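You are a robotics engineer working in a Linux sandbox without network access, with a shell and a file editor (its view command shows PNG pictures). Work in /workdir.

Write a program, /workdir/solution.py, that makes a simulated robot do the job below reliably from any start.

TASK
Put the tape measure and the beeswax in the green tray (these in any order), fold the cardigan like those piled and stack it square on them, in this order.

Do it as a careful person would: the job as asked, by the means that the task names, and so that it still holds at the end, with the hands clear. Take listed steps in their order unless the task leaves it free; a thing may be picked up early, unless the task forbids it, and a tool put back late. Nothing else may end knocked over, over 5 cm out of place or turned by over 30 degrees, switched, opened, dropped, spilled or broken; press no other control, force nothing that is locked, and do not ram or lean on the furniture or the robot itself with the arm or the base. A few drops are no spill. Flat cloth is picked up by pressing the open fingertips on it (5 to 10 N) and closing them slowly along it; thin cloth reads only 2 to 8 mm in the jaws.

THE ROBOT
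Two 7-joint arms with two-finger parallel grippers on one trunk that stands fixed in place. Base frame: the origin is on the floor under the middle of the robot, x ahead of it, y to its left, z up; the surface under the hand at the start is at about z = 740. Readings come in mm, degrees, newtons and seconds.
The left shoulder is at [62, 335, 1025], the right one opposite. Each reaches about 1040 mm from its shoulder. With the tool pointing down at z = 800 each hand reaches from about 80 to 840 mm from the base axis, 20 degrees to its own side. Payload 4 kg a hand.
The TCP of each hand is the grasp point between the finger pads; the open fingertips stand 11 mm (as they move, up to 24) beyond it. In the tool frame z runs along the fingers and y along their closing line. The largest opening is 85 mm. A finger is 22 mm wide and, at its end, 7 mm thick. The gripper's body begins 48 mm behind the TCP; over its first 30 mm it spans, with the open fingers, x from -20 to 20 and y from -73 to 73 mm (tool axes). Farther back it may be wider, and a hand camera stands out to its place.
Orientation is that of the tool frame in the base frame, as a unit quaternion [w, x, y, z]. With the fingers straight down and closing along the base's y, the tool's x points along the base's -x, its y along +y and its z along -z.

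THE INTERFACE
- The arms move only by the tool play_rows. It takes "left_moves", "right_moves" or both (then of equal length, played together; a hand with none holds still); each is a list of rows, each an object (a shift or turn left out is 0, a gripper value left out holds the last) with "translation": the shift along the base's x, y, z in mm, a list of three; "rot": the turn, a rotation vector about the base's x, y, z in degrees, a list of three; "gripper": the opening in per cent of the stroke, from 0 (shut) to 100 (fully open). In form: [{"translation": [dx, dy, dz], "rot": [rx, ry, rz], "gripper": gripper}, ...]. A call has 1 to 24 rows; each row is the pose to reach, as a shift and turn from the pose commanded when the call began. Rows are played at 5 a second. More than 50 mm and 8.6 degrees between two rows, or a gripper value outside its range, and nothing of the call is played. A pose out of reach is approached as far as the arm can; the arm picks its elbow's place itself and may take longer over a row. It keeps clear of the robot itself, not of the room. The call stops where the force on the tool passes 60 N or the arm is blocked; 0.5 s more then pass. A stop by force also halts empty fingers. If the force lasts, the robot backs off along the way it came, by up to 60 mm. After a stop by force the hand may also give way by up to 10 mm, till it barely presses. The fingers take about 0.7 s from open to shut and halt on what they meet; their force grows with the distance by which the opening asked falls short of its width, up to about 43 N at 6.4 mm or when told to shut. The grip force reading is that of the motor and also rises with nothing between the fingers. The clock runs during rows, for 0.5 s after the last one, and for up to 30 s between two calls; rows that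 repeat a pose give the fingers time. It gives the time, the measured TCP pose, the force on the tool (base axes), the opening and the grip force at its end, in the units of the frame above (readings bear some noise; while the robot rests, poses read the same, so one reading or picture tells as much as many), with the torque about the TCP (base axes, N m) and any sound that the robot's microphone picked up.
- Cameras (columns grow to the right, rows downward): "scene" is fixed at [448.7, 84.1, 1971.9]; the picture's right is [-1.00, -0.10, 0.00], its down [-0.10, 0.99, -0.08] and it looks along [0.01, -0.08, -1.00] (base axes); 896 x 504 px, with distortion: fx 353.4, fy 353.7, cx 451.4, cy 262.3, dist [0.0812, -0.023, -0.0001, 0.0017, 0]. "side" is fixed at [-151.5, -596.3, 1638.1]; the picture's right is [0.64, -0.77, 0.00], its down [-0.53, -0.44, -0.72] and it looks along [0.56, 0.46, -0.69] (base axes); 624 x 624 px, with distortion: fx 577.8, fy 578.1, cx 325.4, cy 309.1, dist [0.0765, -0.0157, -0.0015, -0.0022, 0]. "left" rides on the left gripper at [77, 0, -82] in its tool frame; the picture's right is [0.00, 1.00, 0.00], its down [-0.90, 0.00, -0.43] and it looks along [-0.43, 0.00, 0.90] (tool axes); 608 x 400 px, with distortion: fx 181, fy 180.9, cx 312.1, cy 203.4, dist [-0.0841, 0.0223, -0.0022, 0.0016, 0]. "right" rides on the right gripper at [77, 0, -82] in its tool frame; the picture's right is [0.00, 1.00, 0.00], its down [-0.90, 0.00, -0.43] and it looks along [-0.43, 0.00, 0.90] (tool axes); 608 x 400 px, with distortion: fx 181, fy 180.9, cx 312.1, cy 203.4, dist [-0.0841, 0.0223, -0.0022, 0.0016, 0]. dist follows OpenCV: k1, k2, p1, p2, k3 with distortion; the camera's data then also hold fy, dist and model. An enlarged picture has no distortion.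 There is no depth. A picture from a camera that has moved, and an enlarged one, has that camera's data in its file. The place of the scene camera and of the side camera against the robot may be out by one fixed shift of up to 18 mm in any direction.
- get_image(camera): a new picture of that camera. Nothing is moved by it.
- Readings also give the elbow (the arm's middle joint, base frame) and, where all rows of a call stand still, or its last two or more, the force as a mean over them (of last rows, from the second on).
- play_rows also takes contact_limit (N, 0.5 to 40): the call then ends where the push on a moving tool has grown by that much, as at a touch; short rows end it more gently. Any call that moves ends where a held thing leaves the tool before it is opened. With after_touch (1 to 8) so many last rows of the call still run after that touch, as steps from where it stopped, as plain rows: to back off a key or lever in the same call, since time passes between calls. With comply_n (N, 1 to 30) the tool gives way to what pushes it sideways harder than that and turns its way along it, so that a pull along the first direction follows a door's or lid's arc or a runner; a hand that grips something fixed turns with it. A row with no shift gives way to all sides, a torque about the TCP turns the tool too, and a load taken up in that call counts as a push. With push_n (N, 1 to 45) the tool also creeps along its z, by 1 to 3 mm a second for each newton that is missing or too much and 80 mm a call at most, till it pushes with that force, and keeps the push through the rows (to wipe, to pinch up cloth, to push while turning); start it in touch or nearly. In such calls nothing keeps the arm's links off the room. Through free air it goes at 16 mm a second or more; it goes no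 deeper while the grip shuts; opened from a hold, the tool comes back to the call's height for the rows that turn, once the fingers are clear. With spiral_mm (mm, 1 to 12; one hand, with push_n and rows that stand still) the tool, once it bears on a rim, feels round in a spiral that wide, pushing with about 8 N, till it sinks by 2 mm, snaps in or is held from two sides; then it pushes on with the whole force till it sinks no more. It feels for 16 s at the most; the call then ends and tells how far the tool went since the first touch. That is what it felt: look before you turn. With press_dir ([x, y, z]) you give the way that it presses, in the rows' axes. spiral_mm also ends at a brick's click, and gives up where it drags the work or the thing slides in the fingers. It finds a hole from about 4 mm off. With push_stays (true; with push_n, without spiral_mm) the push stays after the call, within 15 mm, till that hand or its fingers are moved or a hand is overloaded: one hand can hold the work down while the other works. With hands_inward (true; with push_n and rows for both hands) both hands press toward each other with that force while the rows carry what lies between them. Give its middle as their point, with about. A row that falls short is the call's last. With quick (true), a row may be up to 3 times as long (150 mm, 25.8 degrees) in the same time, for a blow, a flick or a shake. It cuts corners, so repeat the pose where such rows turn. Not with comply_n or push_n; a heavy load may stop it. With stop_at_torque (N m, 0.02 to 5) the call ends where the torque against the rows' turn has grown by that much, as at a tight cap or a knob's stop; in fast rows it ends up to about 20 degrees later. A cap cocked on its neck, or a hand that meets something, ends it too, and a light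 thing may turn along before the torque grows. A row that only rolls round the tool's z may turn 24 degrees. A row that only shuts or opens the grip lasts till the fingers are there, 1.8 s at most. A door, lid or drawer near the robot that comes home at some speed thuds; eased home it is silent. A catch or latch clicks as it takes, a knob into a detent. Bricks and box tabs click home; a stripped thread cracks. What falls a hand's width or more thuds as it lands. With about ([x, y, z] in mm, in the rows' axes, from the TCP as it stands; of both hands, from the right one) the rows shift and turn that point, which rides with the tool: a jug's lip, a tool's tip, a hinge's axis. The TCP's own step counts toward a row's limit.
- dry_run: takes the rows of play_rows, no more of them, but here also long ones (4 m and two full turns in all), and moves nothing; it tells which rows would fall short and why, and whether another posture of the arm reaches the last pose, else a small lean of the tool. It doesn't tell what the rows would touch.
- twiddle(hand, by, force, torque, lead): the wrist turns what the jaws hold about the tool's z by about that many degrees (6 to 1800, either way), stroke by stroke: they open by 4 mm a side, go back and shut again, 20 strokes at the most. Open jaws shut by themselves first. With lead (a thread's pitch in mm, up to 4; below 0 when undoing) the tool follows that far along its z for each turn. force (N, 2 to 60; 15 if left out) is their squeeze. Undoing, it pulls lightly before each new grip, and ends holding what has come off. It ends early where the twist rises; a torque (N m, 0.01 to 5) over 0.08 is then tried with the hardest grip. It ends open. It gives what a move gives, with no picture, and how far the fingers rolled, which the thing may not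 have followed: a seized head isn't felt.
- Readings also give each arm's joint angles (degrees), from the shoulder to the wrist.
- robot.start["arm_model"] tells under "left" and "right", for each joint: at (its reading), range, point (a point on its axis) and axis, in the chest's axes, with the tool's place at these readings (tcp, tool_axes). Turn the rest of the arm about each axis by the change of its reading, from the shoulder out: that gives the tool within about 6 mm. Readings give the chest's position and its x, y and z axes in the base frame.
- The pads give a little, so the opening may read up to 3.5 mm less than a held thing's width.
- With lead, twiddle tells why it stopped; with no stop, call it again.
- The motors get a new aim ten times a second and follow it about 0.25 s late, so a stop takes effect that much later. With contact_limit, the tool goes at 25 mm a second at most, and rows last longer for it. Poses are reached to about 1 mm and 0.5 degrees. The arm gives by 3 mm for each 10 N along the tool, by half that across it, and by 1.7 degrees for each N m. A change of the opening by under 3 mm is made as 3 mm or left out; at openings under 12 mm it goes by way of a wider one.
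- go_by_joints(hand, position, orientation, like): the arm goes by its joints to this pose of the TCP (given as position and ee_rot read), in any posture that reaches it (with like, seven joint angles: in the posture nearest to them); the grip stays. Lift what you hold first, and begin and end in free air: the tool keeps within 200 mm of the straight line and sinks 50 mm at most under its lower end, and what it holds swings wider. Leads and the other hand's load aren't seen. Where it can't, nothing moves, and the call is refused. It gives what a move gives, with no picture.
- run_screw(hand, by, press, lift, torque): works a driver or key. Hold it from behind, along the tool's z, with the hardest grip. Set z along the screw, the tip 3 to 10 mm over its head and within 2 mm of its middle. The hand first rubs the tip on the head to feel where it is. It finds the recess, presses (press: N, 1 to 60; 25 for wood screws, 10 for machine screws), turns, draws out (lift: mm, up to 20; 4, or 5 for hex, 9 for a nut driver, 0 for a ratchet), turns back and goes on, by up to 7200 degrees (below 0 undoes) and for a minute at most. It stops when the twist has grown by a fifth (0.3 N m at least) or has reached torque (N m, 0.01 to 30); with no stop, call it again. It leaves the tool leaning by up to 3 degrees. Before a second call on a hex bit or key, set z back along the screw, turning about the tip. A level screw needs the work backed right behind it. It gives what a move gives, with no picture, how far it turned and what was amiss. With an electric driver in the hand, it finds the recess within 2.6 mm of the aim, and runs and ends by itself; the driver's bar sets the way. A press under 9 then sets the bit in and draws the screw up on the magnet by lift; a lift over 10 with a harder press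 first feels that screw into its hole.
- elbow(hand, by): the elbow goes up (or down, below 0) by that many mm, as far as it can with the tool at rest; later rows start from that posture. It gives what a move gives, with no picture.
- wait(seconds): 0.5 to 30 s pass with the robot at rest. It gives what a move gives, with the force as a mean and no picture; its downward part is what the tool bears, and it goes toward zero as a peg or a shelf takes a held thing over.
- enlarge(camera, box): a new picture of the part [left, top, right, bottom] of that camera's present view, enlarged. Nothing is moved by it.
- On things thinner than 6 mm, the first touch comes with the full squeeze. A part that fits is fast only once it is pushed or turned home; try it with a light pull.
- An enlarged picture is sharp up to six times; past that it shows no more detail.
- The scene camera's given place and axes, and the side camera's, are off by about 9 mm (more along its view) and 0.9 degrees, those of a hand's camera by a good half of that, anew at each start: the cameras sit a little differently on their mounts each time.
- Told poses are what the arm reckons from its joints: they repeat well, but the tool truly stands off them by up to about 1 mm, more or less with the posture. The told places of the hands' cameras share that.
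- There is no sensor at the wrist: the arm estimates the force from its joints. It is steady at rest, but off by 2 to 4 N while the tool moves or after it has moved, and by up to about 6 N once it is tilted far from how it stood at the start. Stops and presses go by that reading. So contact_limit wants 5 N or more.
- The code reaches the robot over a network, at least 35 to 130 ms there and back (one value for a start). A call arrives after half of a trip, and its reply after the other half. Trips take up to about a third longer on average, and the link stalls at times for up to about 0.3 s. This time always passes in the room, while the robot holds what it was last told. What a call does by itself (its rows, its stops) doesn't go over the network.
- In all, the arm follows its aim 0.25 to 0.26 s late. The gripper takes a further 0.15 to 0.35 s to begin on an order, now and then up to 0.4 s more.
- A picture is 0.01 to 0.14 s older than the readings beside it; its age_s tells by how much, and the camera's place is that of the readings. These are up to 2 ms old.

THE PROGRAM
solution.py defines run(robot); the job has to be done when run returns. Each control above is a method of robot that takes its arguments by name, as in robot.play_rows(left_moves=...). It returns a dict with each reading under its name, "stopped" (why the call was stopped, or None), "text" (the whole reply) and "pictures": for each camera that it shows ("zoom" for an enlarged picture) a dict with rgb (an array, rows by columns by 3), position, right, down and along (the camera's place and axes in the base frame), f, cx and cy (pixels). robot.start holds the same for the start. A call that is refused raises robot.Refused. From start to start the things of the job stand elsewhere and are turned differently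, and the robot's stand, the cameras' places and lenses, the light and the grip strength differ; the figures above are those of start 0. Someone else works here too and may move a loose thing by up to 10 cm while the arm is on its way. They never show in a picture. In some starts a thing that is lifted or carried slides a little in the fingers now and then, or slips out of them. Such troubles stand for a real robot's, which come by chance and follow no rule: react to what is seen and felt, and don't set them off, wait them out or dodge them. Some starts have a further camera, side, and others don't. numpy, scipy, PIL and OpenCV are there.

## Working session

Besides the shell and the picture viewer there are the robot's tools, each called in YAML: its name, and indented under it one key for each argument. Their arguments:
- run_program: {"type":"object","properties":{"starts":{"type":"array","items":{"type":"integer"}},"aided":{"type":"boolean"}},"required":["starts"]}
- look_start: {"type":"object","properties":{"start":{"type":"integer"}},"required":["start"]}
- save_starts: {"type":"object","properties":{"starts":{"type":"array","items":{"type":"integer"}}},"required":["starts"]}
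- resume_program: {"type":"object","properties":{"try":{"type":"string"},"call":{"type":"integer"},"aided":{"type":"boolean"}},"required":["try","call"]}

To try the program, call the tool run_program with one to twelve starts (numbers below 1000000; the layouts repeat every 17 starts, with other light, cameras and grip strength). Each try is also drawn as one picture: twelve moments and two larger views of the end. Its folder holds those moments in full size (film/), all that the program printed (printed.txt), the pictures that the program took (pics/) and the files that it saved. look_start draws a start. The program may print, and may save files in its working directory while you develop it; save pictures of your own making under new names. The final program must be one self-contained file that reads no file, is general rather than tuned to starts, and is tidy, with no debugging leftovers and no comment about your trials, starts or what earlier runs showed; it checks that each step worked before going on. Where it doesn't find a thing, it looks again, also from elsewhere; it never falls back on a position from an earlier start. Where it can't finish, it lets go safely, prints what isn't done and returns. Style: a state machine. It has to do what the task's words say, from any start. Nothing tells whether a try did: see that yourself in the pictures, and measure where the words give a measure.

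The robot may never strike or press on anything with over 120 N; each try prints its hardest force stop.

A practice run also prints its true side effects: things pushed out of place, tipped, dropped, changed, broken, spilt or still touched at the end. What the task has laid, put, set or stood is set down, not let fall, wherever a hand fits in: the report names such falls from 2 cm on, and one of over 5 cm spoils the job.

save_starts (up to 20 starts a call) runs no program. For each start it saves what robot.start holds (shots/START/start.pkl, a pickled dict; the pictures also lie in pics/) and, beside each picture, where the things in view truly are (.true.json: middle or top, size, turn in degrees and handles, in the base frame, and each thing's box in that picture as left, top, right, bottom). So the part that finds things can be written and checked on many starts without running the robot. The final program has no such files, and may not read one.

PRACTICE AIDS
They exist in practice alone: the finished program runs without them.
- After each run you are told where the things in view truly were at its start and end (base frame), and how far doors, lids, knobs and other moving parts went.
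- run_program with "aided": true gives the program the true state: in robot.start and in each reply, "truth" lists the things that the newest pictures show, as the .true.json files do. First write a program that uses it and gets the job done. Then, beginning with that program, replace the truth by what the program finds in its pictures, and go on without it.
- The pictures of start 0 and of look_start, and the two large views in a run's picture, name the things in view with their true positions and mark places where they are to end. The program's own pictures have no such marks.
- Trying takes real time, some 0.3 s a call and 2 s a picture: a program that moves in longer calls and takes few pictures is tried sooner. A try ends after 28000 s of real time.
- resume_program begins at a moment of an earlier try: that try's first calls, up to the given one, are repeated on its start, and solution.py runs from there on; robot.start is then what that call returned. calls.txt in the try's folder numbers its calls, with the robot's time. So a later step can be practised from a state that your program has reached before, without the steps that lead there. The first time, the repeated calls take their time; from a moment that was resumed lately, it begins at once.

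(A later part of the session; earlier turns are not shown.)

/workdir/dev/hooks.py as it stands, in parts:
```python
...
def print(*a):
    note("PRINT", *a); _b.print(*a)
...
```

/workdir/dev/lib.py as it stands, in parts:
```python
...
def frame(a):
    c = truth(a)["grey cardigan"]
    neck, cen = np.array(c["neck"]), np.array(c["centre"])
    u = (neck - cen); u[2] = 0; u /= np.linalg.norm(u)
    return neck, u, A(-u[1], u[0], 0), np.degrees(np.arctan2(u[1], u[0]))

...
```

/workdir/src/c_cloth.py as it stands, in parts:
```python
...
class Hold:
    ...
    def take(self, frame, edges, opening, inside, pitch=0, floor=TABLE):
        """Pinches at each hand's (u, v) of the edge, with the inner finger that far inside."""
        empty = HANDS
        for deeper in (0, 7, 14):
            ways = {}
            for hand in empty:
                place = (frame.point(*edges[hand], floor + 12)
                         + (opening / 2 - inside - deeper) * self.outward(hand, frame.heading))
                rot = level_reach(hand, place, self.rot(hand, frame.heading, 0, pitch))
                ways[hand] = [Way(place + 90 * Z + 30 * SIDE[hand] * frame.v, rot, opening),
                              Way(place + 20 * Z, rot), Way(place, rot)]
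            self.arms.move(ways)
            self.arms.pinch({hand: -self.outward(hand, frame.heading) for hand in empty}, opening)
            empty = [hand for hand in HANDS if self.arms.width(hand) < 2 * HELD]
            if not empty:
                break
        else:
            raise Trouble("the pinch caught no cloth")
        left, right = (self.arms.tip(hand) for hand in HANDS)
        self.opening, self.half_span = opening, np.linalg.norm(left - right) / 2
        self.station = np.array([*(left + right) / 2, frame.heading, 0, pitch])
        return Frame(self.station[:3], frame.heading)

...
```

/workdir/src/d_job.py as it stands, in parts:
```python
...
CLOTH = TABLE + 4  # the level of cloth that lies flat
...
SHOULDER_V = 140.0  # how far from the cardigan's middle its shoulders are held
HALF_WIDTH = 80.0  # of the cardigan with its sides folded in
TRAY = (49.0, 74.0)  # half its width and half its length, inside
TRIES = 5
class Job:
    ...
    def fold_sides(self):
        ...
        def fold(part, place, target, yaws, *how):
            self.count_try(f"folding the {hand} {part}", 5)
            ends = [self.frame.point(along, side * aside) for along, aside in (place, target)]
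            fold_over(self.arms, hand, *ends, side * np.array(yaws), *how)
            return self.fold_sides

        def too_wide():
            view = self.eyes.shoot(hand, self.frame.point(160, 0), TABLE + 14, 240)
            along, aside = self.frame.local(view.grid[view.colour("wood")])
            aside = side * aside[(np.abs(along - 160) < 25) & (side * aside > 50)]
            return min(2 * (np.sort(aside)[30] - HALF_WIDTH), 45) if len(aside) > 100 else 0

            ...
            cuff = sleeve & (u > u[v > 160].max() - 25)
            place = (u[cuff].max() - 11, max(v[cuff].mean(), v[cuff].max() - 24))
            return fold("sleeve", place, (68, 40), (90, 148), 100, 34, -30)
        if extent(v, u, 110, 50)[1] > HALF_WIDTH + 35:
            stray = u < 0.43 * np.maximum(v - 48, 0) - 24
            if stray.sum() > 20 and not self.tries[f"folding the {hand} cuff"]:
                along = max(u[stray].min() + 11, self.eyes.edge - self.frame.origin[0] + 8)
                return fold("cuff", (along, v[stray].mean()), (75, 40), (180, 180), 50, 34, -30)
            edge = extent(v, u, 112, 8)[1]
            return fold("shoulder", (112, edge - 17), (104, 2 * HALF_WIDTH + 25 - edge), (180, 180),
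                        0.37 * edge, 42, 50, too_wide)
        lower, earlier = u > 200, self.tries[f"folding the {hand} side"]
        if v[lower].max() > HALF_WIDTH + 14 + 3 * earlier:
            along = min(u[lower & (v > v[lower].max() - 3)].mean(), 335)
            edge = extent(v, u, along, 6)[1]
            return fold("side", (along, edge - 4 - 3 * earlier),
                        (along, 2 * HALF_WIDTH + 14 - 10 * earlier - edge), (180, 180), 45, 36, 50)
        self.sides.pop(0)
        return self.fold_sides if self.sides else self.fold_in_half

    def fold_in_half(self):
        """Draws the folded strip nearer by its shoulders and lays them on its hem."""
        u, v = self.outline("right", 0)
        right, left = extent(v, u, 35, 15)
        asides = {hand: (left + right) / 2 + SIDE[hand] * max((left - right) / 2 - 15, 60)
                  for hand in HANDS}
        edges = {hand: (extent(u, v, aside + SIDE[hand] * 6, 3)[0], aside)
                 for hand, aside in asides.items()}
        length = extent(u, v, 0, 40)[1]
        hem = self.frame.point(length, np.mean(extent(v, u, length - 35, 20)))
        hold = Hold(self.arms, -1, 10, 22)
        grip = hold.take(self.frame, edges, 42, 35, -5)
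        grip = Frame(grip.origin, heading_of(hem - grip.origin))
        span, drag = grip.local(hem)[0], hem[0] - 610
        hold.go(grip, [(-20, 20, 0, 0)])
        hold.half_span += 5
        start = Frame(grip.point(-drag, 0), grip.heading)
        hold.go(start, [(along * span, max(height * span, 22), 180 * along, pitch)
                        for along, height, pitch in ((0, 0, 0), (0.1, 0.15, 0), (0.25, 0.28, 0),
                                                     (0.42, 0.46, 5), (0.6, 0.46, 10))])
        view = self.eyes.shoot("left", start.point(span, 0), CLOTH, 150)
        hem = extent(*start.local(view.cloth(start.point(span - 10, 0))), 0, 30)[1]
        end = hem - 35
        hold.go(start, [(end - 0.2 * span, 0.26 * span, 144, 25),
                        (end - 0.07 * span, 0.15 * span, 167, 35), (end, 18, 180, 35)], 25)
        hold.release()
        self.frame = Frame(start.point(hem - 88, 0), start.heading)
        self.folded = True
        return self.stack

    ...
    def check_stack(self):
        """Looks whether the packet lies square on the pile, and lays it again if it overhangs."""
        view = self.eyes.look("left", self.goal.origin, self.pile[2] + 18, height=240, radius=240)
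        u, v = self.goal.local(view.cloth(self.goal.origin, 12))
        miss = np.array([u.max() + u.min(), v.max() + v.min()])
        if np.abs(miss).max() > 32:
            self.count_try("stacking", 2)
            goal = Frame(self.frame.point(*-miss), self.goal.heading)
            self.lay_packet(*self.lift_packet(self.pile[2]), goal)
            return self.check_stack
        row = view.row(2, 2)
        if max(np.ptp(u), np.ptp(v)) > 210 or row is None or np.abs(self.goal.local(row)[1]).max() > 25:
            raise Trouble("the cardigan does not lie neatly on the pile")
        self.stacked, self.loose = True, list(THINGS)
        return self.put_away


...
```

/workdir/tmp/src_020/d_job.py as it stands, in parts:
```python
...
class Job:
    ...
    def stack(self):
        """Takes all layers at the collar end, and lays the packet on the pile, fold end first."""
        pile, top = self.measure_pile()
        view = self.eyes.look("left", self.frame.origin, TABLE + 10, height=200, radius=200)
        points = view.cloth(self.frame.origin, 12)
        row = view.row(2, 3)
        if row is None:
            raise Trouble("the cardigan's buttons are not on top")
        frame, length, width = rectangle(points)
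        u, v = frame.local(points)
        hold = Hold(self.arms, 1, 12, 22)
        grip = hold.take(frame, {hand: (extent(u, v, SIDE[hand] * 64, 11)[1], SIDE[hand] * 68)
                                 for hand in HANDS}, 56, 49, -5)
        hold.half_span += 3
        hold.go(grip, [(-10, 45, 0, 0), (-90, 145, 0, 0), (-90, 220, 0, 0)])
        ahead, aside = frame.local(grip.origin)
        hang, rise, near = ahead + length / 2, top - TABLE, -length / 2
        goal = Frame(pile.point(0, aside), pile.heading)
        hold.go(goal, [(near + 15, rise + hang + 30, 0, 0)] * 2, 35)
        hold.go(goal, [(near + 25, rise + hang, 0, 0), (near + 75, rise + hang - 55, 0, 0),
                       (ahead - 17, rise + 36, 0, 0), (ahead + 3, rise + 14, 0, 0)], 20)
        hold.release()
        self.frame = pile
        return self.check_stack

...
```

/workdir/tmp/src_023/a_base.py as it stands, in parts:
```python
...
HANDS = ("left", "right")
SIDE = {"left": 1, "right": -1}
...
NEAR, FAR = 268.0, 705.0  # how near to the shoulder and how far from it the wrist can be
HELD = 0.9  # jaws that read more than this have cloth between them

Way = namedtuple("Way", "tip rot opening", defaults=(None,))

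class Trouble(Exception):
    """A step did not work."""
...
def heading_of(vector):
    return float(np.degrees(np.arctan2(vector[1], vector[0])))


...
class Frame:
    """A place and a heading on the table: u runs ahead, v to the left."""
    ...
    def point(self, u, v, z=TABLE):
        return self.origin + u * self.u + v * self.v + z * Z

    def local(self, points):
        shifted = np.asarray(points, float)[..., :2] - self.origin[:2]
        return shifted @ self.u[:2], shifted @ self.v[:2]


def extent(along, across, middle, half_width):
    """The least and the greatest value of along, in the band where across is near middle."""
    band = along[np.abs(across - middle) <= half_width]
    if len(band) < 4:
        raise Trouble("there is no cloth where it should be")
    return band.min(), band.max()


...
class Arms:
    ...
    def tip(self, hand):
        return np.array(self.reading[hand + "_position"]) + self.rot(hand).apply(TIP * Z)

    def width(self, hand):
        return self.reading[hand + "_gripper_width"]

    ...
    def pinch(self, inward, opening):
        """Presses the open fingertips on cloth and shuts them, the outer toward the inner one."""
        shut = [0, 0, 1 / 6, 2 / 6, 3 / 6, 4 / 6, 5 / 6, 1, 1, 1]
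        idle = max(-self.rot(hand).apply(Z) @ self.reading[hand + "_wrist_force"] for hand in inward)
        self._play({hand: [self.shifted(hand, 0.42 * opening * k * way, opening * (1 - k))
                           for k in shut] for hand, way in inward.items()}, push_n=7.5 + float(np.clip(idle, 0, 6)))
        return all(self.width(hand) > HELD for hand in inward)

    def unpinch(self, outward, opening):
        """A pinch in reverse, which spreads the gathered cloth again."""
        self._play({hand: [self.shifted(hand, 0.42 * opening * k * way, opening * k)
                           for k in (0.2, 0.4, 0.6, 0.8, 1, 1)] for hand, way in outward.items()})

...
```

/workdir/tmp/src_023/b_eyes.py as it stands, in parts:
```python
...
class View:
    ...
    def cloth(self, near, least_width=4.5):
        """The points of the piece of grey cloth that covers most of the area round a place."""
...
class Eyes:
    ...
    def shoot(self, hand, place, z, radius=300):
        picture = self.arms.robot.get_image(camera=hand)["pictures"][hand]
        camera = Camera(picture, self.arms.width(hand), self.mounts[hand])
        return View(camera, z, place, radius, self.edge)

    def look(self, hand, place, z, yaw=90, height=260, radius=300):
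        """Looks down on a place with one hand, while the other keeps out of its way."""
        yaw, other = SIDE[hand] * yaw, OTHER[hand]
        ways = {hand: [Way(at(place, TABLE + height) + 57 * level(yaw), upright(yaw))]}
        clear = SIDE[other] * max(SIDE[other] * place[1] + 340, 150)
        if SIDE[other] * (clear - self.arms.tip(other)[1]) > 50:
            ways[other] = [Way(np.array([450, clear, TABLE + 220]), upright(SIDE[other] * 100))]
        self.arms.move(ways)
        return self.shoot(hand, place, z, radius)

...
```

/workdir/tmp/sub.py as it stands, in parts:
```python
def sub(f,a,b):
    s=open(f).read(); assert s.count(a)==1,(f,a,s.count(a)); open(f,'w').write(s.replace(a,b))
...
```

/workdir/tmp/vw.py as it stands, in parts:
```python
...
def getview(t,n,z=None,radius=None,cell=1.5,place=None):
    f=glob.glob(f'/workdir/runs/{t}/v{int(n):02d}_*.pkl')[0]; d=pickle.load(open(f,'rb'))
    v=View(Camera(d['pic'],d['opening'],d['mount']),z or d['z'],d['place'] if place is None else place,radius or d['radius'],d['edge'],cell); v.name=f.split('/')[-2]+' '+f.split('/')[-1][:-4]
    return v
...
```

```bash
cd /workdir && rm -rf tmp/src_029 && cp -r src tmp/src_029 && cat tmp/sub.py && python3 - <<'E'
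exec(open('/workdir/tmp/sub.py').read())
sub(A,'''HELD = 0.9  # jaws that read more than this have cloth between them
''','''HELD = 0.9  # jaws that read more than this have cloth between them
FIRM = 2.25  # and from this on, more than its top layer
''')
sub(B,'''SIDE[other] * place[1] + 340, 150)
        if SIDE[other] * (clear - self.arms.tip(other)[1]) > 50:''','''SIDE[other] * place[1] + 400, 150)
        if SIDE[other] * (clear - self.arms.tip(other)[1]) > 50:''')
sub(C,'''        empty = HANDS
        for deeper in (0, 7, 14):
            ways = {}
            for hand in empty:
                place = (frame.point(*edges[hand], floor + 12)
                         + (opening / 2 - inside - deeper) * self.outward(hand, frame.heading))
''','''        outward = {hand: self.outward(hand, frame.heading) for hand in HANDS}
        for deeper in (0, 5, 10):
            if deeper:
                self.arms.unpinch(outward, opening)
            ways = {}
            for hand, out in outward.items():
                place = frame.point(*edges[hand], floor + 12) + (opening / 2 - inside - deeper) * out
''')
sub(C,'''            self.arms.pinch({hand: -self.outward(hand, frame.heading) for hand in empty}, opening)
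            empty = [hand for hand in HANDS if self.arms.width(hand) < 2 * HELD]
            if not empty:
                break
        else:
            raise Trouble("the pinch caught no cloth")
''','''            self.arms.pinch({hand: -out for hand, out in outward.items()}, opening)
            outward = {hand: out for hand, out in outward.items() if self.arms.width(hand) < FIRM}
            if not outward:
                break
        if min(self.arms.width(hand) for hand in HANDS) < 2 * HELD:
            raise Trouble("the pinch caught no cloth")
''')
sub(D,'HALF_WIDTH = 80.0','HALF_WIDTH = 78.0')
sub(D,'''HALF_WIDTH), 45) if''','''HALF_WIDTH), 55) if''')
sub(D,'''            edge = extent(v, u, 112, 8)[1]
            return fold("shoulder", (112, edge - 17), (104, 2 * HALF_WIDTH + 25 - edge), (180, 180),
                        0.37 * edge, 42, 50, too_wide)''','''            edge = extent(v, u, 116, 8)[1]
            return fold("shoulder", (116, edge - 11), (102, 2 * HALF_WIDTH + 29 - edge), (180, 180),
                        0.41 * edge, 42, 50, too_wide)''')
sub(D,'''.mean(), 335)''','''.mean(), 318)''')
sub(D,'''        view = self.eyes.shoot("left", start.point(span, 0), CLOTH, 150)
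        hem = extent(*start.local(view.cloth(start.point(span - 10, 0))), 0, 30)[1]
        end = hem - 35
''','''        views = [self.eyes.shoot(hand, start.point(span, 0), CLOTH, 150) for hand in HANDS]
        u, v = start.local(np.vstack([view.cloth(start.point(span - 10, 0)) for view in views]))
        hem = extent(u, v, 0, 30)[1]
        drift = np.clip(np.mean(extent(v, u, hem - 35, 20)), -25, 25)
        start, end = Frame(start.origin, start.heading + heading_of((hem - 35, drift))), hem - 35
''')
sub(D,'''        u, v = self.goal.local(view.cloth(self.goal.origin, 12))
        miss = np.array([u.max() + u.min(), v.max() + v.min()])
''','''        row = view.row(2, 3)
        if row is None:
            raise Trouble("the cardigan's buttons are not on top")
        along, aside = self.goal.local(row)
        u, v = self.goal.local(view.cloth(self.goal.origin, 12))
        right, left = extent(v, u, -25, 85)
        miss = np.array([along.max() - TOP_BUTTON, left + right])
''')
sub(D,'''        row = view.row(2, 2)
        if max(np.ptp(u), np.ptp(v)) > 210 or row is None or np.abs(self.goal.local(row)[1]).max() > 25:
''','''        if max(left, -right, -u.min()) > 110 or np.abs(aside).max() > 25:
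''')
sub(D,'''TRAY = (''','''TOP_BUTTON = 33.0  # how far ahead of the folded cardigan's middle its top button lies
TRAY = (''')
E
python3 build.py extra=probe && python3 - <<'E'
exec(open('/workdir/tmp/vw.py').read().split("if __name__")[0])
import ast
for d in sorted(glob.glob('/workdir/runs/029_*')):
    t=d.split('/')[-1]; fs=sorted(glob.glob(f'{d}/v*_check_stack.pkl'))
    mem=[ast.literal_eval(l)[2] for l in open(d+'/states.txt') if "'check_stack'" in l[:30]][0]
    goal=Frame(mem['goal'][1],mem['goal'][2]); view=getview(t+'/',fs[0].split('/')[-1][1:3])
    row=view.row(2,3); along,aside=goal.local(row); u,v=goal.local(view.cloth(goal.origin,12)); right,left=extent(v,u,-25,85)
    print(t,np.array([along.max()-TOP_BUTTON,left+right,left,-right,-u.min(),abs(aside).max()]))
E
```

```text
def sub(f,a,b):
    s=open(f).read(); assert s.count(a)==1,(f,a,s.count(a)); open(f,'w').write(s.replace(a,b))
A='/workdir/src/a_base.py'; B='/workdir/src/b_eyes.py'; C='/workdir/src/c_cloth.py'; D='/workdir/src/d_job.py'
029_start0 [ -9.8 -10.5  84.   94.5  87.   11.8]
029_start11 [-2.5 -4.6 92.2 96.7 88.   3.4]
029_start12 [-1.2  5.1 94.8 89.7 83.   5.3]
029_start13 [ 0.9 -1.5 88.5 90.  85.5  4.1]
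029_start16 [ 6.2  1.5 94.5 93.  85.5 31.4]
029_start19 [ 7.9  9.  88.5 79.5 78.  14.4]
029_start21 [-4.4 -3.  88.5 91.5 79.5  3.3]
029_start22 [ -4.5  10.5 100.6  90.1  91.6  17. ]
029_start24 [13.2 -2.9 89.7 92.6 79.5 15.8]
029_start27 [-2.7 -4.5 82.5 87.  87.   3.8]
029_start3 [ 2.4  6.  96.  90.  82.5 11.4]
029_start8 [ 8.  -1.5 96.  97.5 84.  23.7]
```

run_program:
  starts: [8,24,16,19,11,22,18,4,23,26,31,32]
  aided: true

```text
start 8: the program ran to its end; ended at 253 s after 164 calls; force stops 0; side effects: none; picture: runs/030_start8/film.png
truly, at the start (base frame, mm): tape measure middle [439.0, -356.0, 751.0], turned 49.0 degrees; green tray top [715.0, -420.0, 745.0], turned 7.0 degrees; beeswax middle [425.0, -278.0, 750.0], turned 72.0 degrees; grey cardigan middle [574.0, -40.0, 742.0], its own corners (two of the hem, then the upper outer ends) [[440.0, 302.0, 746.0], [507.0, -401.0, 746.0], [730.0, -191.0, 741.0], [699.0, 136.0, 741.0]], the middle of its top edge [756.0, -23.0, 742.0], 100% lying open; green tray middle [715.0, -420.0, 752.0], turned 7.0 degrees
truly, at the end (base frame, mm): tape measure middle [711.0, -384.0, 756.0], turned 56.0 degrees; green tray top [715.0, -420.0, 745.0], turned 7.0 degrees; beeswax middle [719.0, -456.0, 755.0], turned 78.0 degrees; grey cardigan middle [729.0, 287.0, 807.0], its own corners (two of the hem, then the upper outer ends) [[763.0, 292.0, 807.0], [770.0, 266.0, 810.0], [794.0, 261.0, 802.0], [782.0, 301.0, 798.0]], the middle of its top edge [807.0, 279.0, 799.0], 22% lying open; folded cardigan middle [740.0, 284.0, 778.0], turned -89.0 degrees; green tray middle [715.0, -420.0, 752.0], turned 7.0 degrees; folded cardigan middle [746.0, 292.0, 753.0], turned -91.0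 degrees; orange shorts middle [676.0, -575.0, 772.0], its own corners (two of the hem, then the upper outer ends) [[616.0, -540.0, 741.0], [661.0, -651.0, 741.0], [714.0, -619.0, 744.0], [716.0, -568.0, 741.0]], the middle of its top edge [759.0, -575.0, 748.0], 22% lying open

start 24: the program ran to its end; ended at 287 s after 186 calls; force stops 0; side effects: none; picture: runs/030_start24/film.png
truly, at the start (base frame, mm): tape measure middle [331.0, -291.0, 751.0], turned -13.0 degrees; green tray top [672.0, -317.0, 745.0], turned -4.0 degrees; beeswax middle [395.0, -208.0, 750.0], turned 93.0 degrees; grey cardigan middle [524.0, 11.0, 742.0], its own corners (two of the hem, then the upper outer ends) [[451.0, 371.0, 746.0], [395.0, -333.0, 746.0], [652.0, -164.0, 741.0], [678.0, 163.0, 741.0]], the middle of its top edge [707.0, -4.0, 742.0], 100% lying open; folded cardigan middle [690.0, 333.0, 779.0], turned -89.0 degrees; green tray middle [672.0, -317.0, 752.0], turned -4.0 degrees; folded cardigan middle [696.0, 341.0, 753.0], turned -91.0 degrees
truly, at the end (base frame, mm): tape measure middle [672.0, -279.0, 756.0], turned -15.0 degrees; green tray top [672.0, -317.0, 745.0], turned -4.0 degrees; beeswax middle [669.0, -354.0, 755.0], turned 89.0 degrees; grey cardigan middle [686.0, 331.0, 807.0], its own corners (two of the hem, then the upper outer ends) [[680.0, 344.0, 814.0], [740.0, 322.0, 810.0], [768.0, 315.0, 809.0], [737.0, 362.0, 808.0]], the middle of its top edge [757.0, 337.0, 804.0], 20% lying open; folded cardigan middle [690.0, 333.0, 778.0], turned -88.0 degrees; green tray middle [672.0, -317.0, 752.0], turned -4.0 degrees; folded cardigan middle [696.0, 341.0, 753.0], turned -91.0 degrees; orange shorts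 middle [625.0, -545.0, 782.0], its own corners (two of the hem, then the upper outer ends) [[577.0, -517.0, 741.0], [611.0, -601.0, 741.0], [663.0, -569.0, 744.0], [662.0, -520.0, 741.0]], the middle of its top edge [699.0, -525.0, 742.0], 19% lying open
fold_sides: the pinch caught no cloth

start 16: the program ran to its end; ended at 347 s after 209 calls; force stops 0; side effects: none; picture: runs/030_start16/film.png
truly, at the start (base frame, mm): tape measure middle [406.0, -394.0, 751.0], turned -60.0 degrees; green tray top [738.0, -408.0, 745.0], turned -1.0 degrees; beeswax middle [444.0, -271.0, 750.0], turned 108.0 degrees; grey cardigan middle [588.0, -39.0, 743.0], its own corners (two of the hem, then the upper outer ends) [[711.0, -375.0, 750.0], [653.0, 320.0, 745.0], [431.0, 110.0, 741.0], [464.0, -217.0, 741.0]], the middle of its top edge [406.0, -58.0, 742.0], 100% lying open; folded cardigan middle [740.0, 283.0, 778.0], turned -89.0 degrees; folded cardigan middle [746.0, 291.0, 753.0], turned -91.0 degrees
truly, at the end (base frame, mm): tape measure middle [739.0, -373.0, 756.0], turned -62.0 degrees; green tray top [738.0, -408.0, 745.0], turned -1.0 degrees; beeswax middle [737.0, -445.0, 755.0], turned 108.0 degrees; grey cardigan middle [731.0, 292.0, 809.0], its own corners (two of the hem, then the upper outer ends) [[754.0, 326.0, 815.0], [756.0, 284.0, 816.0], [792.0, 275.0, 810.0], [785.0, 316.0, 807.0]], the middle of its top edge [811.0, 287.0, 799.0], 19% lying open; folded cardigan middle [740.0, 283.0, 778.0], turned -89.0 degrees; folded cardigan middle [746.0, 291.0, 753.0], turned -91.0 degrees; green tray middle [738.0, -408.0, 752.0], turned -1.0 degrees; orange shorts middle [675.0, -595.0, 782.0], its own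 corners (two of the hem, then the upper outer ends) [[627.0, -567.0, 741.0], [661.0, -651.0, 741.0], [713.0, -619.0, 744.0], [712.0, -570.0, 741.0]], the middle of its top edge [749.0, -575.0, 742.0], 19% lying open

start 19: the program ran to its end; ended at 411 s after 261 calls; force stops 0; side effects: none; picture: runs/030_start19/film.png
truly, at the start (base frame, mm): tape measure middle [485.0, -254.0, 751.0], turned -30.0 degrees; green tray top [758.0, -299.0, 745.0], turned 2.0 degrees; beeswax middle [473.0, -162.0, 750.0], turned 96.0 degrees; grey cardigan middle [624.0, 60.0, 742.0], its own corners (two of the hem, then the upper outer ends) [[500.0, 405.0, 746.0], [547.0, -300.0, 746.0], [776.0, -95.0, 741.0], [754.0, 233.0, 741.0]], the middle of its top edge [807.0, 72.0, 742.0], 100% lying open; folded cardigan middle [790.0, 383.0, 778.0], turned -89.0 degrees; folded cardigan middle [796.0, 391.0, 753.0], turned -91.0 degrees
truly, at the end (base frame, mm): tape measure middle [755.0, -263.0, 756.0], turned -27.0 degrees; green tray top [758.0, -299.0, 745.0], turned 2.0 degrees; beeswax middle [760.0, -335.0, 755.0], turned 99.0 degrees; grey cardigan middle [794.0, 387.0, 808.0], its own corners (two of the hem, then the upper outer ends) [[816.0, 395.0, 805.0], [819.0, 387.0, 802.0], [863.0, 358.0, 811.0], [848.0, 408.0, 805.0]], the middle of its top edge [876.0, 384.0, 796.0], 21% lying open; orange shorts middle [725.0, -495.0, 782.0], its own corners (two of the hem, then the upper outer ends) [[677.0, -467.0, 741.0], [711.0, -551.0, 741.0], [763.0, -519.0, 744.0], [762.0, -470.0, 741.0]], the middle of its top edge [799.0, -475.0, 742.0], 19% lying open; green tray middle [758.0, -299.0, 752.0], turned 2.0 degrees; folded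 cardigan middle [795.0, 392.0, 778.0], turned -90.0 degrees; folded cardigan middle [801.0, 399.0, 753.0], turned -93.0 degrees
stack: the right hand fell short of [839. 329. 799.]
stack: the pile is nowhere to be seen
stack: the pile is nowhere to be seen
stack: the pile is nowhere to be seen
stack: the pile is nowhere to be seen
Not done: the cardigan is not stacked square on the pile.

start 11: the program ran to its end; ended at 250 s after 166 calls; force stops 0; side effects: none; picture: runs/030_start11/film.png
truly, at the start (base frame, mm): tape measure middle [409.0, -470.0, 751.0], turned 73.0 degrees; green tray top [739.0, -513.0, 745.0], turned 10.0 degrees; beeswax middle [453.0, -372.0, 750.0], turned 89.0 degrees; grey cardigan middle [574.0, -140.0, 742.0], its own corners (two of the hem, then the upper outer ends) [[478.0, 215.0, 746.0], [467.0, -491.0, 746.0], [713.0, -306.0, 741.0], [718.0, 22.0, 741.0]], the middle of its top edge [757.0, -143.0, 742.0], 100% lying open; folded cardigan middle [740.0, 184.0, 778.0], turned -89.0 degrees; folded cardigan middle [746.0, 192.0, 753.0], turned -91.0 degrees
truly, at the end (base frame, mm): tape measure middle [732.0, -477.0, 756.0], turned 82.0 degrees; green tray top [739.0, -513.0, 745.0], turned 10.0 degrees; beeswax middle [745.0, -547.0, 755.0], turned 98.0 degrees; grey cardigan middle [733.0, 185.0, 807.0], its own corners (two of the hem, then the upper outer ends) [[749.0, 213.0, 801.0], [764.0, 179.0, 814.0], [795.0, 156.0, 796.0], [786.0, 202.0, 802.0]], the middle of its top edge [810.0, 169.0, 807.0], 21% lying open; folded cardigan middle [740.0, 184.0, 778.0], turned -89.0 degrees; folded cardigan middle [746.0, 192.0, 753.0], turned -91.0 degrees; green tray middle [739.0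, -513.0, 752.0], turned 10.0 degrees

start 22: the program ran to its end; ended at 269 s after 176 calls; force stops 0; side effects: none; picture: runs/030_start22/film.png
truly, at the start (base frame, mm): tape measure middle [419.0, -336.0, 751.0], turned 21.0 degrees; green tray top [728.0, -329.0, 745.0], turned 1.0 degrees; beeswax middle [409.0, -220.0, 750.0], turned 109.0 degrees; grey cardigan middle [574.0, 10.0, 742.0], its own corners (two of the hem, then the upper outer ends) [[439.0, 351.0, 746.0], [508.0, -352.0, 746.0], [731.0, -140.0, 741.0], [699.0, 187.0, 741.0]], the middle of its top edge [756.0, 27.0, 742.0], 100% lying open; folded cardigan middle [740.0, 329.0, 778.0], turned -86.0 degrees; folded cardigan middle [743.0, 338.0, 753.0], turned -88.0 degrees
truly, at the end (base frame, mm): tape measure middle [726.0, -291.0, 756.0], turned 21.0 degrees; green tray top [728.0, -329.0, 745.0], turned 1.0 degrees; beeswax middle [729.0, -364.0, 755.0], turned 111.0 degrees; grey cardigan middle [730.0, 329.0, 807.0], its own corners (two of the hem, then the upper outer ends) [[733.0, 348.0, 801.0], [765.0, 318.0, 811.0], [789.0, 310.0, 796.0], [785.0, 366.0, 798.0]], the middle of its top edge [806.0, 320.0, 797.0], 21% lying open; folded cardigan middle [740.0, 329.0, 778.0], turned -86.0 degrees; green tray middle [728.0, -329.0, 752.0], turned 1.0 degrees; folded cardigan middle [743.0, 338.0, 753.0], turned -88.0 degrees; orange shorts middle [675.0, -544.0, 782.0], its own corners (two of the hem, then the upper outer ends) [[627.0, -517.0, 741.0], [662.0, -601.0, 741.0], [713.0, -569.0, 744.0], [712.0, -519.0, 741.0]], the middle of its top edge [749.0, -525.0, 742.0], 19% lying open

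start 18: the program ran to its end; ended at 257 s after 170 calls; force stops 0; side effects: none; picture: runs/030_start18/film.png
truly, at the start (base frame, mm): tape measure middle [382.0, -326.0, 751.0], turned 42.0 degrees; green tray top [655.0, -370.0, 745.0], turned 2.0 degrees; beeswax middle [390.0, -212.0, 750.0], turned 82.0 degrees; grey cardigan middle [524.0, 10.0, 742.0], its own corners (two of the hem, then the upper outer ends) [[392.0, 352.0, 746.0], [455.0, -351.0, 746.0], [680.0, -141.0, 741.0], [650.0, 186.0, 741.0]], the middle of its top edge [706.0, 26.0, 742.0], 100% lying open; folded cardigan middle [690.0, 334.0, 778.0], turned -89.0 degrees
truly, at the end (base frame, mm): tape measure middle [652.0, -335.0, 756.0], turned 44.0 degrees; green tray top [655.0, -370.0, 745.0], turned 2.0 degrees; beeswax middle [657.0, -406.0, 755.0], turned 84.0 degrees; grey cardigan middle [685.0, 325.0, 809.0], its own corners (two of the hem, then the upper outer ends) [[716.0, 349.0, 807.0], [677.0, 322.0, 802.0], [735.0, 306.0, 797.0], [743.0, 344.0, 798.0]], the middle of its top edge [764.0, 334.0, 797.0], 19% lying open; folded cardigan middle [690.0, 334.0, 778.0], turned -89.0 degrees; green tray middle [655.0, -370.0, 752.0], turned 2.0 degrees; folded cardigan middle [696.0, 342.0, 753.0], turned -91.0 degrees; orange shorts middle [623.0, -536.0, 778.0], its own corners (two of the hem, then the upper outer ends) [[567.0, -508.0, 741.0], [611.0, -601.0, 741.0], [664.0, -569.0, 744.0], [663.0, -519.0, 741.0]], the middle of its top edge [703.0, -524.0, 746.0], 21% lying open

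start 4: the program ran to its end; ended at 259 s after 168 calls; force stops 0; side effects: none; picture: runs/030_start4/film.png
truly, at the start (base frame, mm): tape measure middle [373.0, -330.0, 751.0], turned 28.0 degrees; green tray top [674.0, -358.0, 745.0], turned 12.0 degrees; beeswax middle [370.0, -221.0, 750.0], turned 85.0 degrees; grey cardigan middle [524.0, 10.0, 742.0], its own corners (two of the hem, then the upper outer ends) [[428.0, 365.0, 746.0], [418.0, -342.0, 746.0], [663.0, -156.0, 741.0], [668.0, 172.0, 741.0]], the middle of its top edge [707.0, 8.0, 742.0], 100% lying open; folded cardigan middle [690.0, 333.0, 778.0], turned -89.0 degrees; folded cardigan middle [696.0, 341.0, 753.0], turned -91.0 degrees; green tray middle [674.0, -358.0, 752.0], turned 12.0 degrees
truly, at the end (base frame, mm): tape measure middle [663.0, -324.0, 756.0], turned 11.0 degrees; green tray top [674.0, -358.0, 745.0], turned 12.0 degrees; beeswax middle [681.0, -393.0, 755.0], turned 97.0 degrees; grey cardigan middle [676.0, 331.0, 808.0], its own corners (two of the hem, then the upper outer ends) [[691.0, 369.0, 817.0], [700.0, 331.0, 808.0], [738.0, 315.0, 799.0], [736.0, 358.0, 807.0]], the middle of its top edge [758.0, 345.0, 808.0], 19% lying open; folded cardigan middle [690.0, 333.0, 778.0], turned -89.0 degrees; green tray middle [674.0, -358.0, 752.0], turned 12.0 degrees; folded cardigan middle [696.0, 341.0, 753.0], turned -91.0 degrees; orange shorts middle [625.0, -528.0, 773.0], its own corners (two of the hem, then the upper outer ends) [[570.0, -498.0, 741.0], [611.0, -602.0, 741.0], [665.0, -569.0, 744.0], [666.0, -518.0, 741.0]], the middle of its top edge [708.0, -525.0, 749.0], 22% lying open

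start 23: the program ran to its end; ended at 271 s after 171 calls; force stops 0; side effects: none; picture: runs/030_start23/film.png
truly, at the start (base frame, mm): tape measure middle [460.0, -409.0, 751.0], turned 83.0 degrees; green tray top [765.0, -447.0, 745.0], turned -1.0 degrees; beeswax middle [479.0, -309.0, 750.0], turned 96.0 degrees; grey cardigan middle [624.0, -90.0, 742.0], its own corners (two of the hem, then the upper outer ends) [[493.0, 253.0, 746.0], [554.0, -451.0, 746.0], [779.0, -242.0, 741.0], [751.0, 86.0, 741.0]], the middle of its top edge [807.0, -74.0, 742.0], 100% lying open; folded cardigan middle [790.0, 234.0, 778.0], turned -89.0 degrees; folded cardigan middle [796.0, 242.0, 753.0], turned -91.0 degrees; green tray middle [765.0, -447.0, 752.0], turned -1.0 degrees
truly, at the end (base frame, mm): tape measure middle [765.0, -413.0, 756.0], turned 81.0 degrees; green tray top [765.0, -447.0, 745.0], turned -1.0 degrees; beeswax middle [764.0, -482.0, 755.0], turned 95.0 degrees; grey cardigan middle [786.0, 236.0, 810.0], its own corners (two of the hem, then the upper outer ends) [[823.0, 240.0, 804.0], [808.0, 234.0, 815.0], [848.0, 216.0, 805.0], [836.0, 255.0, 796.0]], the middle of its top edge [868.0, 221.0, 806.0], 19% lying open; folded cardigan middle [790.0, 234.0, 778.0], turned -89.0 degrees; green tray middle [765.0, -447.0, 752.0], turned -1.0 degrees; folded cardigan middle [796.0, 242.0, 753.0], turned -91.0 degrees

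start 26: the program ran to its end; ended at 286 s after 178 calls; force stops 0; side effects: none; picture: runs/030_start26/film.png
truly, at the start (base frame, mm): tape measure middle [318.0, -262.0, 751.0], turned -141.0 degrees; green tray top [617.0, -298.0, 745.0], turned -15.0 degrees; beeswax middle [348.0, -162.0, 750.0], turned 73.0 degrees; grey cardigan middle [474.0, 60.0, 742.0], its own corners (two of the hem, then the upper outer ends) [[372.0, 413.0, 746.0], [373.0, -293.0, 746.0], [616.0, -104.0, 741.0], [615.0, 225.0, 741.0]], the middle of its top edge [657.0, 60.0, 742.0], 100% lying open; folded cardigan middle [645.0, 391.0, 778.0], turned -87.0 degrees; folded cardigan middle [649.0, 400.0, 753.0], turned -90.0 degrees; green tray middle [617.0, -298.0, 752.0], turned -15.0 degrees; small neck band middle [800.0, 348.0, 742.0], its own corners [[765.0, 268.0, 741.0], [831.0, 268.0, 741.0], [834.0, 269.0, 742.0], [768.0, 268.0, 743.0]], 56% lying open
truly, at the end (base frame, mm): tape measure middle [624.0, -262.0, 756.0], turned -156.0 degrees; green tray top [617.0, -298.0, 745.0], turned -15.0 degrees; beeswax middle [607.0, -333.0, 755.0], turned 57.0 degrees; grey cardigan middle [634.0, 392.0, 809.0], its own corners (two of the hem, then the upper outer ends) [[652.0, 421.0, 818.0], [625.0, 375.0, 814.0], [694.0, 359.0, 806.0], [704.0, 421.0, 807.0]], the middle of its top edge [710.0, 385.0, 798.0], 20% lying open; green tray middle [617.0, -298.0, 752.0], turned -15.0 degrees; folded cardigan middle [645.0, 391.0, 778.0], turned -87.0 degrees; orange shorts middle [575.0, -494.0, 782.0], its own corners (two of the hem, then the upper outer ends) [[527.0, -467.0, 741.0], [562.0, -551.0, 741.0], [613.0, -519.0, 744.0], [612.0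, -469.0, 741.0]], the middle of its top edge [649.0, -475.0, 742.0], 19% lying open; folded cardigan middle [649.0, 400.0, 753.0], turned -90.0 degrees; small neck band middle [800.0, 348.0, 742.0], its own corners [[765.0, 268.0, 741.0], [831.0, 268.0, 741.0], [834.0, 269.0, 742.0], [768.0, 268.0, 743.0]], 56% lying open

start 31: the program ran to its end; ended at 284 s after 183 calls; force stops 0; side effects: none; picture: runs/030_start31/film.png
truly, at the start (base frame, mm): tape measure middle [262.0, -289.0, 751.0], turned 122.0 degrees; green tray top [636.0, -297.0, 745.0], turned 20.0 degrees; beeswax middle [354.0, -199.0, 750.0], turned 79.0 degrees; grey cardigan middle [474.0, 61.0, 742.0], its own corners (two of the hem, then the upper outer ends) [[390.0, 418.0, 746.0], [356.0, -287.0, 746.0], [607.0, -110.0, 741.0], [623.0, 218.0, 741.0]], the middle of its top edge [657.0, 52.0, 742.0], 100% lying open; folded cardigan middle [640.0, 384.0, 778.0], turned -89.0 degrees; folded cardigan middle [646.0, 392.0, 753.0], turned -91.0 degrees; green tray middle [636.0, -297.0, 752.0], turned 20.0 degrees
truly, at the end (base frame, mm): tape measure middle [624.0, -263.0, 756.0], turned 141.0 degrees; green tray top [636.0, -297.0, 745.0], turned 20.0 degrees; beeswax middle [648.0, -330.0, 755.0], turned 99.0 degrees; grey cardigan middle [634.0, 383.0, 809.0], its own corners (two of the hem, then the upper outer ends) [[628.0, 405.0, 809.0], [686.0, 367.0, 810.0], [705.0, 360.0, 804.0], [688.0, 419.0, 806.0]], the middle of its top edge [714.0, 381.0, 798.0], 20% lying open; folded cardigan middle [640.0, 384.0, 778.0], turned -89.0 degrees; orange shorts middle [577.0, -497.0, 781.0], its own corners (two of the hem, then the upper outer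 ends) [[525.0, -466.0, 741.0], [562.0, -551.0, 741.0], [613.0, -519.0, 744.0], [612.0, -469.0, 741.0]], the middle of its top edge [649.0, -475.0, 742.0], 20% lying open; green tray middle [636.0, -297.0, 752.0], turned 20.0 degrees; folded cardigan middle [646.0, 392.0, 753.0], turned -91.0 degrees; small neck band middle [800.0, 348.0, 742.0], its own corners [[765.0, 268.0, 741.0], [831.0, 268.0, 741.0], [834.0, 269.0, 742.0], [768.0, 268.0, 743.0]], 56% lying open
put_away: the arm was stopped: stopped in row 1 (right hand): the held thing left the tool; the commanded pose is now the measured one

start 32: the program ran to its end; ended at 265 s after 173 calls; force stops 0; side effects: none; picture: runs/030_start32/film.png
truly, at the start (base frame, mm): tape measure middle [351.0, -333.0, 751.0], turned 62.0 degrees; green tray top [679.0, -369.0, 745.0], turned -6.0 degrees; beeswax middle [394.0, -223.0, 750.0], turned 106.0 degrees; grey cardigan middle [524.0, 10.0, 742.0], its own corners (two of the hem, then the upper outer ends) [[394.0, 353.0, 746.0], [452.0, -351.0, 746.0], [678.0, -142.0, 741.0], [651.0, 185.0, 741.0]], the middle of its top edge [707.0, 25.0, 742.0], 100% lying open; folded cardigan middle [690.0, 334.0, 778.0], turned -89.0 degrees
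truly, at the end (base frame, mm): tape measure middle [681.0, -333.0, 756.0], turned 55.0 degrees; green tray top [679.0, -369.0, 745.0], turned -6.0 degrees; beeswax middle [676.0, -405.0, 755.0], turned 100.0 degrees; grey cardigan middle [673.0, 334.0, 808.0], its own corners (two of the hem, then the upper outer ends) [[694.0, 348.0, 800.0], [707.0, 331.0, 808.0], [721.0, 325.0, 797.0], [721.0, 356.0, 797.0]], the middle of its top edge [745.0, 326.0, 803.0], 20% lying open; folded cardigan middle [690.0, 334.0, 778.0], turned -89.0 degrees; green tray middle [679.0, -369.0, 752.0], turned -6.0 degrees; folded cardigan middle [696.0, 342.0, 753.0], turned -91.0 degrees; orange shorts middle [625.0, -545.0, 782.0], its own corners (two of the hem, then the upper outer ends) [[577.0, -517.0, 741.0], [612.0, -601.0, 741.0], [663.0, -569.0, 744.0], [662.0, -519.0, 741.0]], the middle of its top edge [699.0, -525.0, 742.0], 19% lying open
```

```bash
cd /workdir && python3 tmp/chk.py 030 | cut -c1-260; python3 tmp/laystat.py 030; cat > tmp/shf.py <<'E'
import re,glob,sys,numpy as np
for d in sorted(x for a in sys.argv[1:] for x in glob.glob(f'/workdir/runs/{a}_*')):
    L=open(d+'/log.txt').read().split('\n')
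    for i,l in enumerate(L):
        if l.startswith('  FOLD'):
            a,b,fr=[np.array(m.split(),float) for m in re.findall(r'\[([^\]]*)\]',l)]
            if 100<a[0]<140:
                h=l.split()[1]; rest='\n'.join(L[i:i+14])
                f=re.findall(r'FURTHER (\S+)',rest); e=re.findall(r'EDGES L (.*) R (.*) len',rest); w=re.findall(r'w(\d+\.\d)',L[i+2])
                print(d[14:].ljust(12),h[0],'place %.0f'%(abs(a[1])),'w',*w,'F',*f[:1],'after',e[0][h=='right'] if e else '')
E
python3 tmp/shf.py 030; python3 tmp/hem.py 030
```

```text
start11 | L 91 91 90 88 85 85 84 R 73 76 77 80 83 83 85 len -2 372 |  
      size 170x178 miss 8 -2 buttons [[-36, -6], [35, -12]] | true u [-77, -76, 85, 87] v [-91, -80, 85, 87] neck [70, -16] top 832
start16 | L 97 96 88 82 72 67 79 R 66 72 79 86 89 85 76 len -2 368 |  
      size 172x174 miss 4 15 buttons [[-32, 8], [37, -1]] | true u [-84, -74, 64, 76] v [-73, -72, 83, 88] neck [71, 3] top 835
start18 | L 90 84 79 75 69 75 82 R 72 76 79 83 83 83 85 len 0 369 |  
      size 170x192 miss 8 -7 buttons [[-35, 4], [35, 4]] | true u [-73, -66, 56, 82] v [-97, -96, 63, 95] neck [74, -1] top 838
start19 | L 93 91 90 90 90 87 85 R 76 78 80 82 86 89 86 len -4 375 | ['stack: the right hand fell short of [839. 329. 799.]', 'stack: the pile is nowhere to be seen', 'stack: the pile is nowhere to be seen', 'stack: the pile is nowhere to be seen', 'stack: the
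start22 | L 96 100 99 97 94 91 87 R 73 76 82 86 89 86 80 len 0 366 |  
      size 173x193 miss 5 -1 buttons [[-29, -7], [38, -10]] | true u [-80, -71, 77, 79] v [-93, -85, 79, 90] neck [65, -14] top 832
start23 | L 87 87 84 82 78 72 85 R 78 78 80 79 80 82 79 len 0 370 |  
      size 171x177 miss 9 6 buttons [[-30, 0], [38, -8]] | true u [-78, -74, 57, 83] v [-79, -77, 77, 91] neck [78, -14] top 840
start24 | L 103 102 96 90 85 78 67 R 69 75 77 80 86 89 85 len -4 375 | ['fold_sides: the pinch caught no cloth'] 
      size 186x185 miss 5 -9 buttons [[-33, -1], [35, 3]] | true u [-86, -59, 73, 77] v [-97, -82, 78, 80] neck [67, 2] top 837
start26 | L 108 106 97 88 78 66 67 R 60 66 71 79 83 86 80 len -2 363 |  
      size 166x178 miss 7 -1 buttons [[-31, 5], [37, -2]] | true u [-78, -71, 68, 74] v [-91, -80, 79, 82] neck [65, -9] top 837
start31 | L 88 88 85 84 84 79 78 R 81 81 82 83 86 85 83 len 2 375 | ['put_away: the arm was stopped: stopped in row 1 (right hand): the held thing left the tool; the commanded pose is now the measured one'] 
      size 170x182 miss 10 2 buttons [[-29, -2], [37, -5]] | true u [-75, -74, 75, 81] v [-85, -75, 73, 77] neck [74, -4] top 837
start32 | L 93 93 91 90 87 81 75 R 67 72 76 82 85 86 88 len -3 370 |  
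      size 172x176 miss -8 2 buttons [[-46, -3], [24, -7]] | true u [-86, -85, 69, 72] v [-89, -88, 68, 86] neck [55, -9] top 832
start4 | L 82 81 78 76 72 75 93 R 85 85 85 85 85 83 80 len 0 370 |  
      size 170x178 miss -4 -2 buttons [[-42, 5], [28, 7]] | true u [-84, -83, 57, 69] v [-88, -88, 74, 92] neck [68, 11] top 834
start8 | L 93 93 91 90 90 88 85 R 67 72 73 77 83 86 91 len -2 372 |  
      size 170x186 miss 2 -3 buttons [[-34, 4], [31, -2]] | true u [-79, -75, 73, 78] v [-96, -83, 84, 88] neck [67, -6] top 838
030_start11 ([('3.2', '25'), ('3.2', '25')], ['8', '6']) tips -6 -6 hem 364 len 370 shoulders [36, 15, 15, 33] hems [364, 363, 360]
030_start16 ([('2.4', '42'), ('2.8', '42')], ['10', '8']) tips -22 -22 hem 348 len 370 shoulders [21, -1, -3, 18] hems [346, 348, 339]
030_start18 ([('2.8', '39'), ('2.4', '39')], ['8', '6']) tips -10 -9 hem 362 len 372 shoulders [33, 15, 13, 34] hems [358, 361, 361]
030_start19 ([('4.4', '2'), ('3.2', '23')], ['9', '9']) tips -9 -6 hem 364 len 374 shoulders [36, 16, 15, 33] hems [361, 364, 364]
030_start22 ([('2.3', '31')], ['7']) tips -3 -3 hem 360 len 363 shoulders [31, 13, 13, 30] hems [361, 358, 354]
030_start23 ([('3.2', '21'), ('3.2', '21')], ['8', '8']) tips -9 -9 hem 366 len 375 shoulders [33, 15, 12, 31] hems [364, 366, 361]
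030_start24 ([('2.7', '30'), ('3.1', '30')], ['8', '8']) tips -8 -8 hem 364 len 372 shoulders [36, 15, 13, 33] hems [361, 364, 361]
030_start26 ([('2.3', '32')], ['9']) tips -2 4 hem 364 len 366 shoulders [34, 16, 21, 36] hems [361, 364, 354]
030_start31 ([('2.8', '19'), ('3.1', '21')], ['7', '8']) tips -8 -9 hem 363 len 372 shoulders [36, 15, 13, 31] hems [363, 363, 361]
030_start32 ([('3.5', '15'), ('3.9', '6')], ['9', '7']) tips -10 -9 hem 364 len 375 shoulders [33, 13, 15, 34] hems [355, 363, 361]
030_start4 ([('2.9', '30'), ('3.1', '30')], ['8', '8']) tips -10 -9 hem 363 len 374 shoulders [34, 13, 12, 33] hems [355, 363, 358]
030_start8 ([('3.2', '20'), ('3.2', '20')], ['7', '8']) tips -8 -6 hem 364 len 372 shoulders [36, 16, 15, 33] hems [358, 363, 360]
030_start11  l place 166 w 2.4 F 30.0 after 77 78 78 81 81 81 81
030_start11  r place 170 w 2.4 F 36.0 after 72 75 78 79 82 84 85
030_start16  l place 168 w 2.8 F -3.0 after 77 77 71 71 68 87 108
030_start16  r place 182 w 2.8 F 27.0 after 63 72 78 84 94 115 129
030_start18  l place 168 w 3.2 F -6.0 after 83 78 75 74 75 96 114
030_start18  r place 164 w 2.4 F 27.0 after 71 77 78 82 84 84 85
030_start19  l place 174 w 1.6 F 39.0 after 71 71 74 78 83 84 89
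030_start19  r place 182 w 6.0 F 33.0 after 75 77 79 81 87 91 96
030_start22  l place 172 w 2.9 F 15.0 after 72 80 81 84 86 87 89
030_start22  r place 184 w 2.9 F 30.0 after 72 75 81 87 93 97 105
030_start23  l place 166 w 3.2 F 12.0 after 83 80 77 75 72 84 104
030_start23  r place 188 w 2.3 F 15.0 after 77 78 79 78 81 82 78
030_start24  l place 186 w 5.5 F 6.0 after 78 80 80 80 80 80 107
030_start24  r place 170 w 2.3 F 30.0 after 66 74 76 79 87 91 97
030_start26  l place 170 w 3.3 F 3.0 after 81 81 77 75 69 92 101
030_start26  r place 177 w 2.6 F 39.0 after 59 65 70 76 84 93 103
030_start31  l place 171 w 3.5 F 12.0 after 81 81 78 80 80 80 77
030_start31  r place 171 w 3.8 F 12.0 after 78 78 81 84 85 84 82
030_start32  l place 166 w 2.7 F 9.0 after 78 78 78 77 75 87 114
030_start32  r place 170 w 2.0 F 36.0 after 66 71 75 82 85 85 88
030_start4   l place 172 w 3.6 F -3.0 after 78 78 75 74 74 92 116
030_start4   r place 170 w 2.9 F 9.0 after 84 84 84 85 84 82 79
030_start8   l place 165 w 3.6 F 24.0 after 80 80 80 81 83 86 87
030_start8   r place 174 w 2.4 F 39.0 after 66 71 72 76 82 85 90
```

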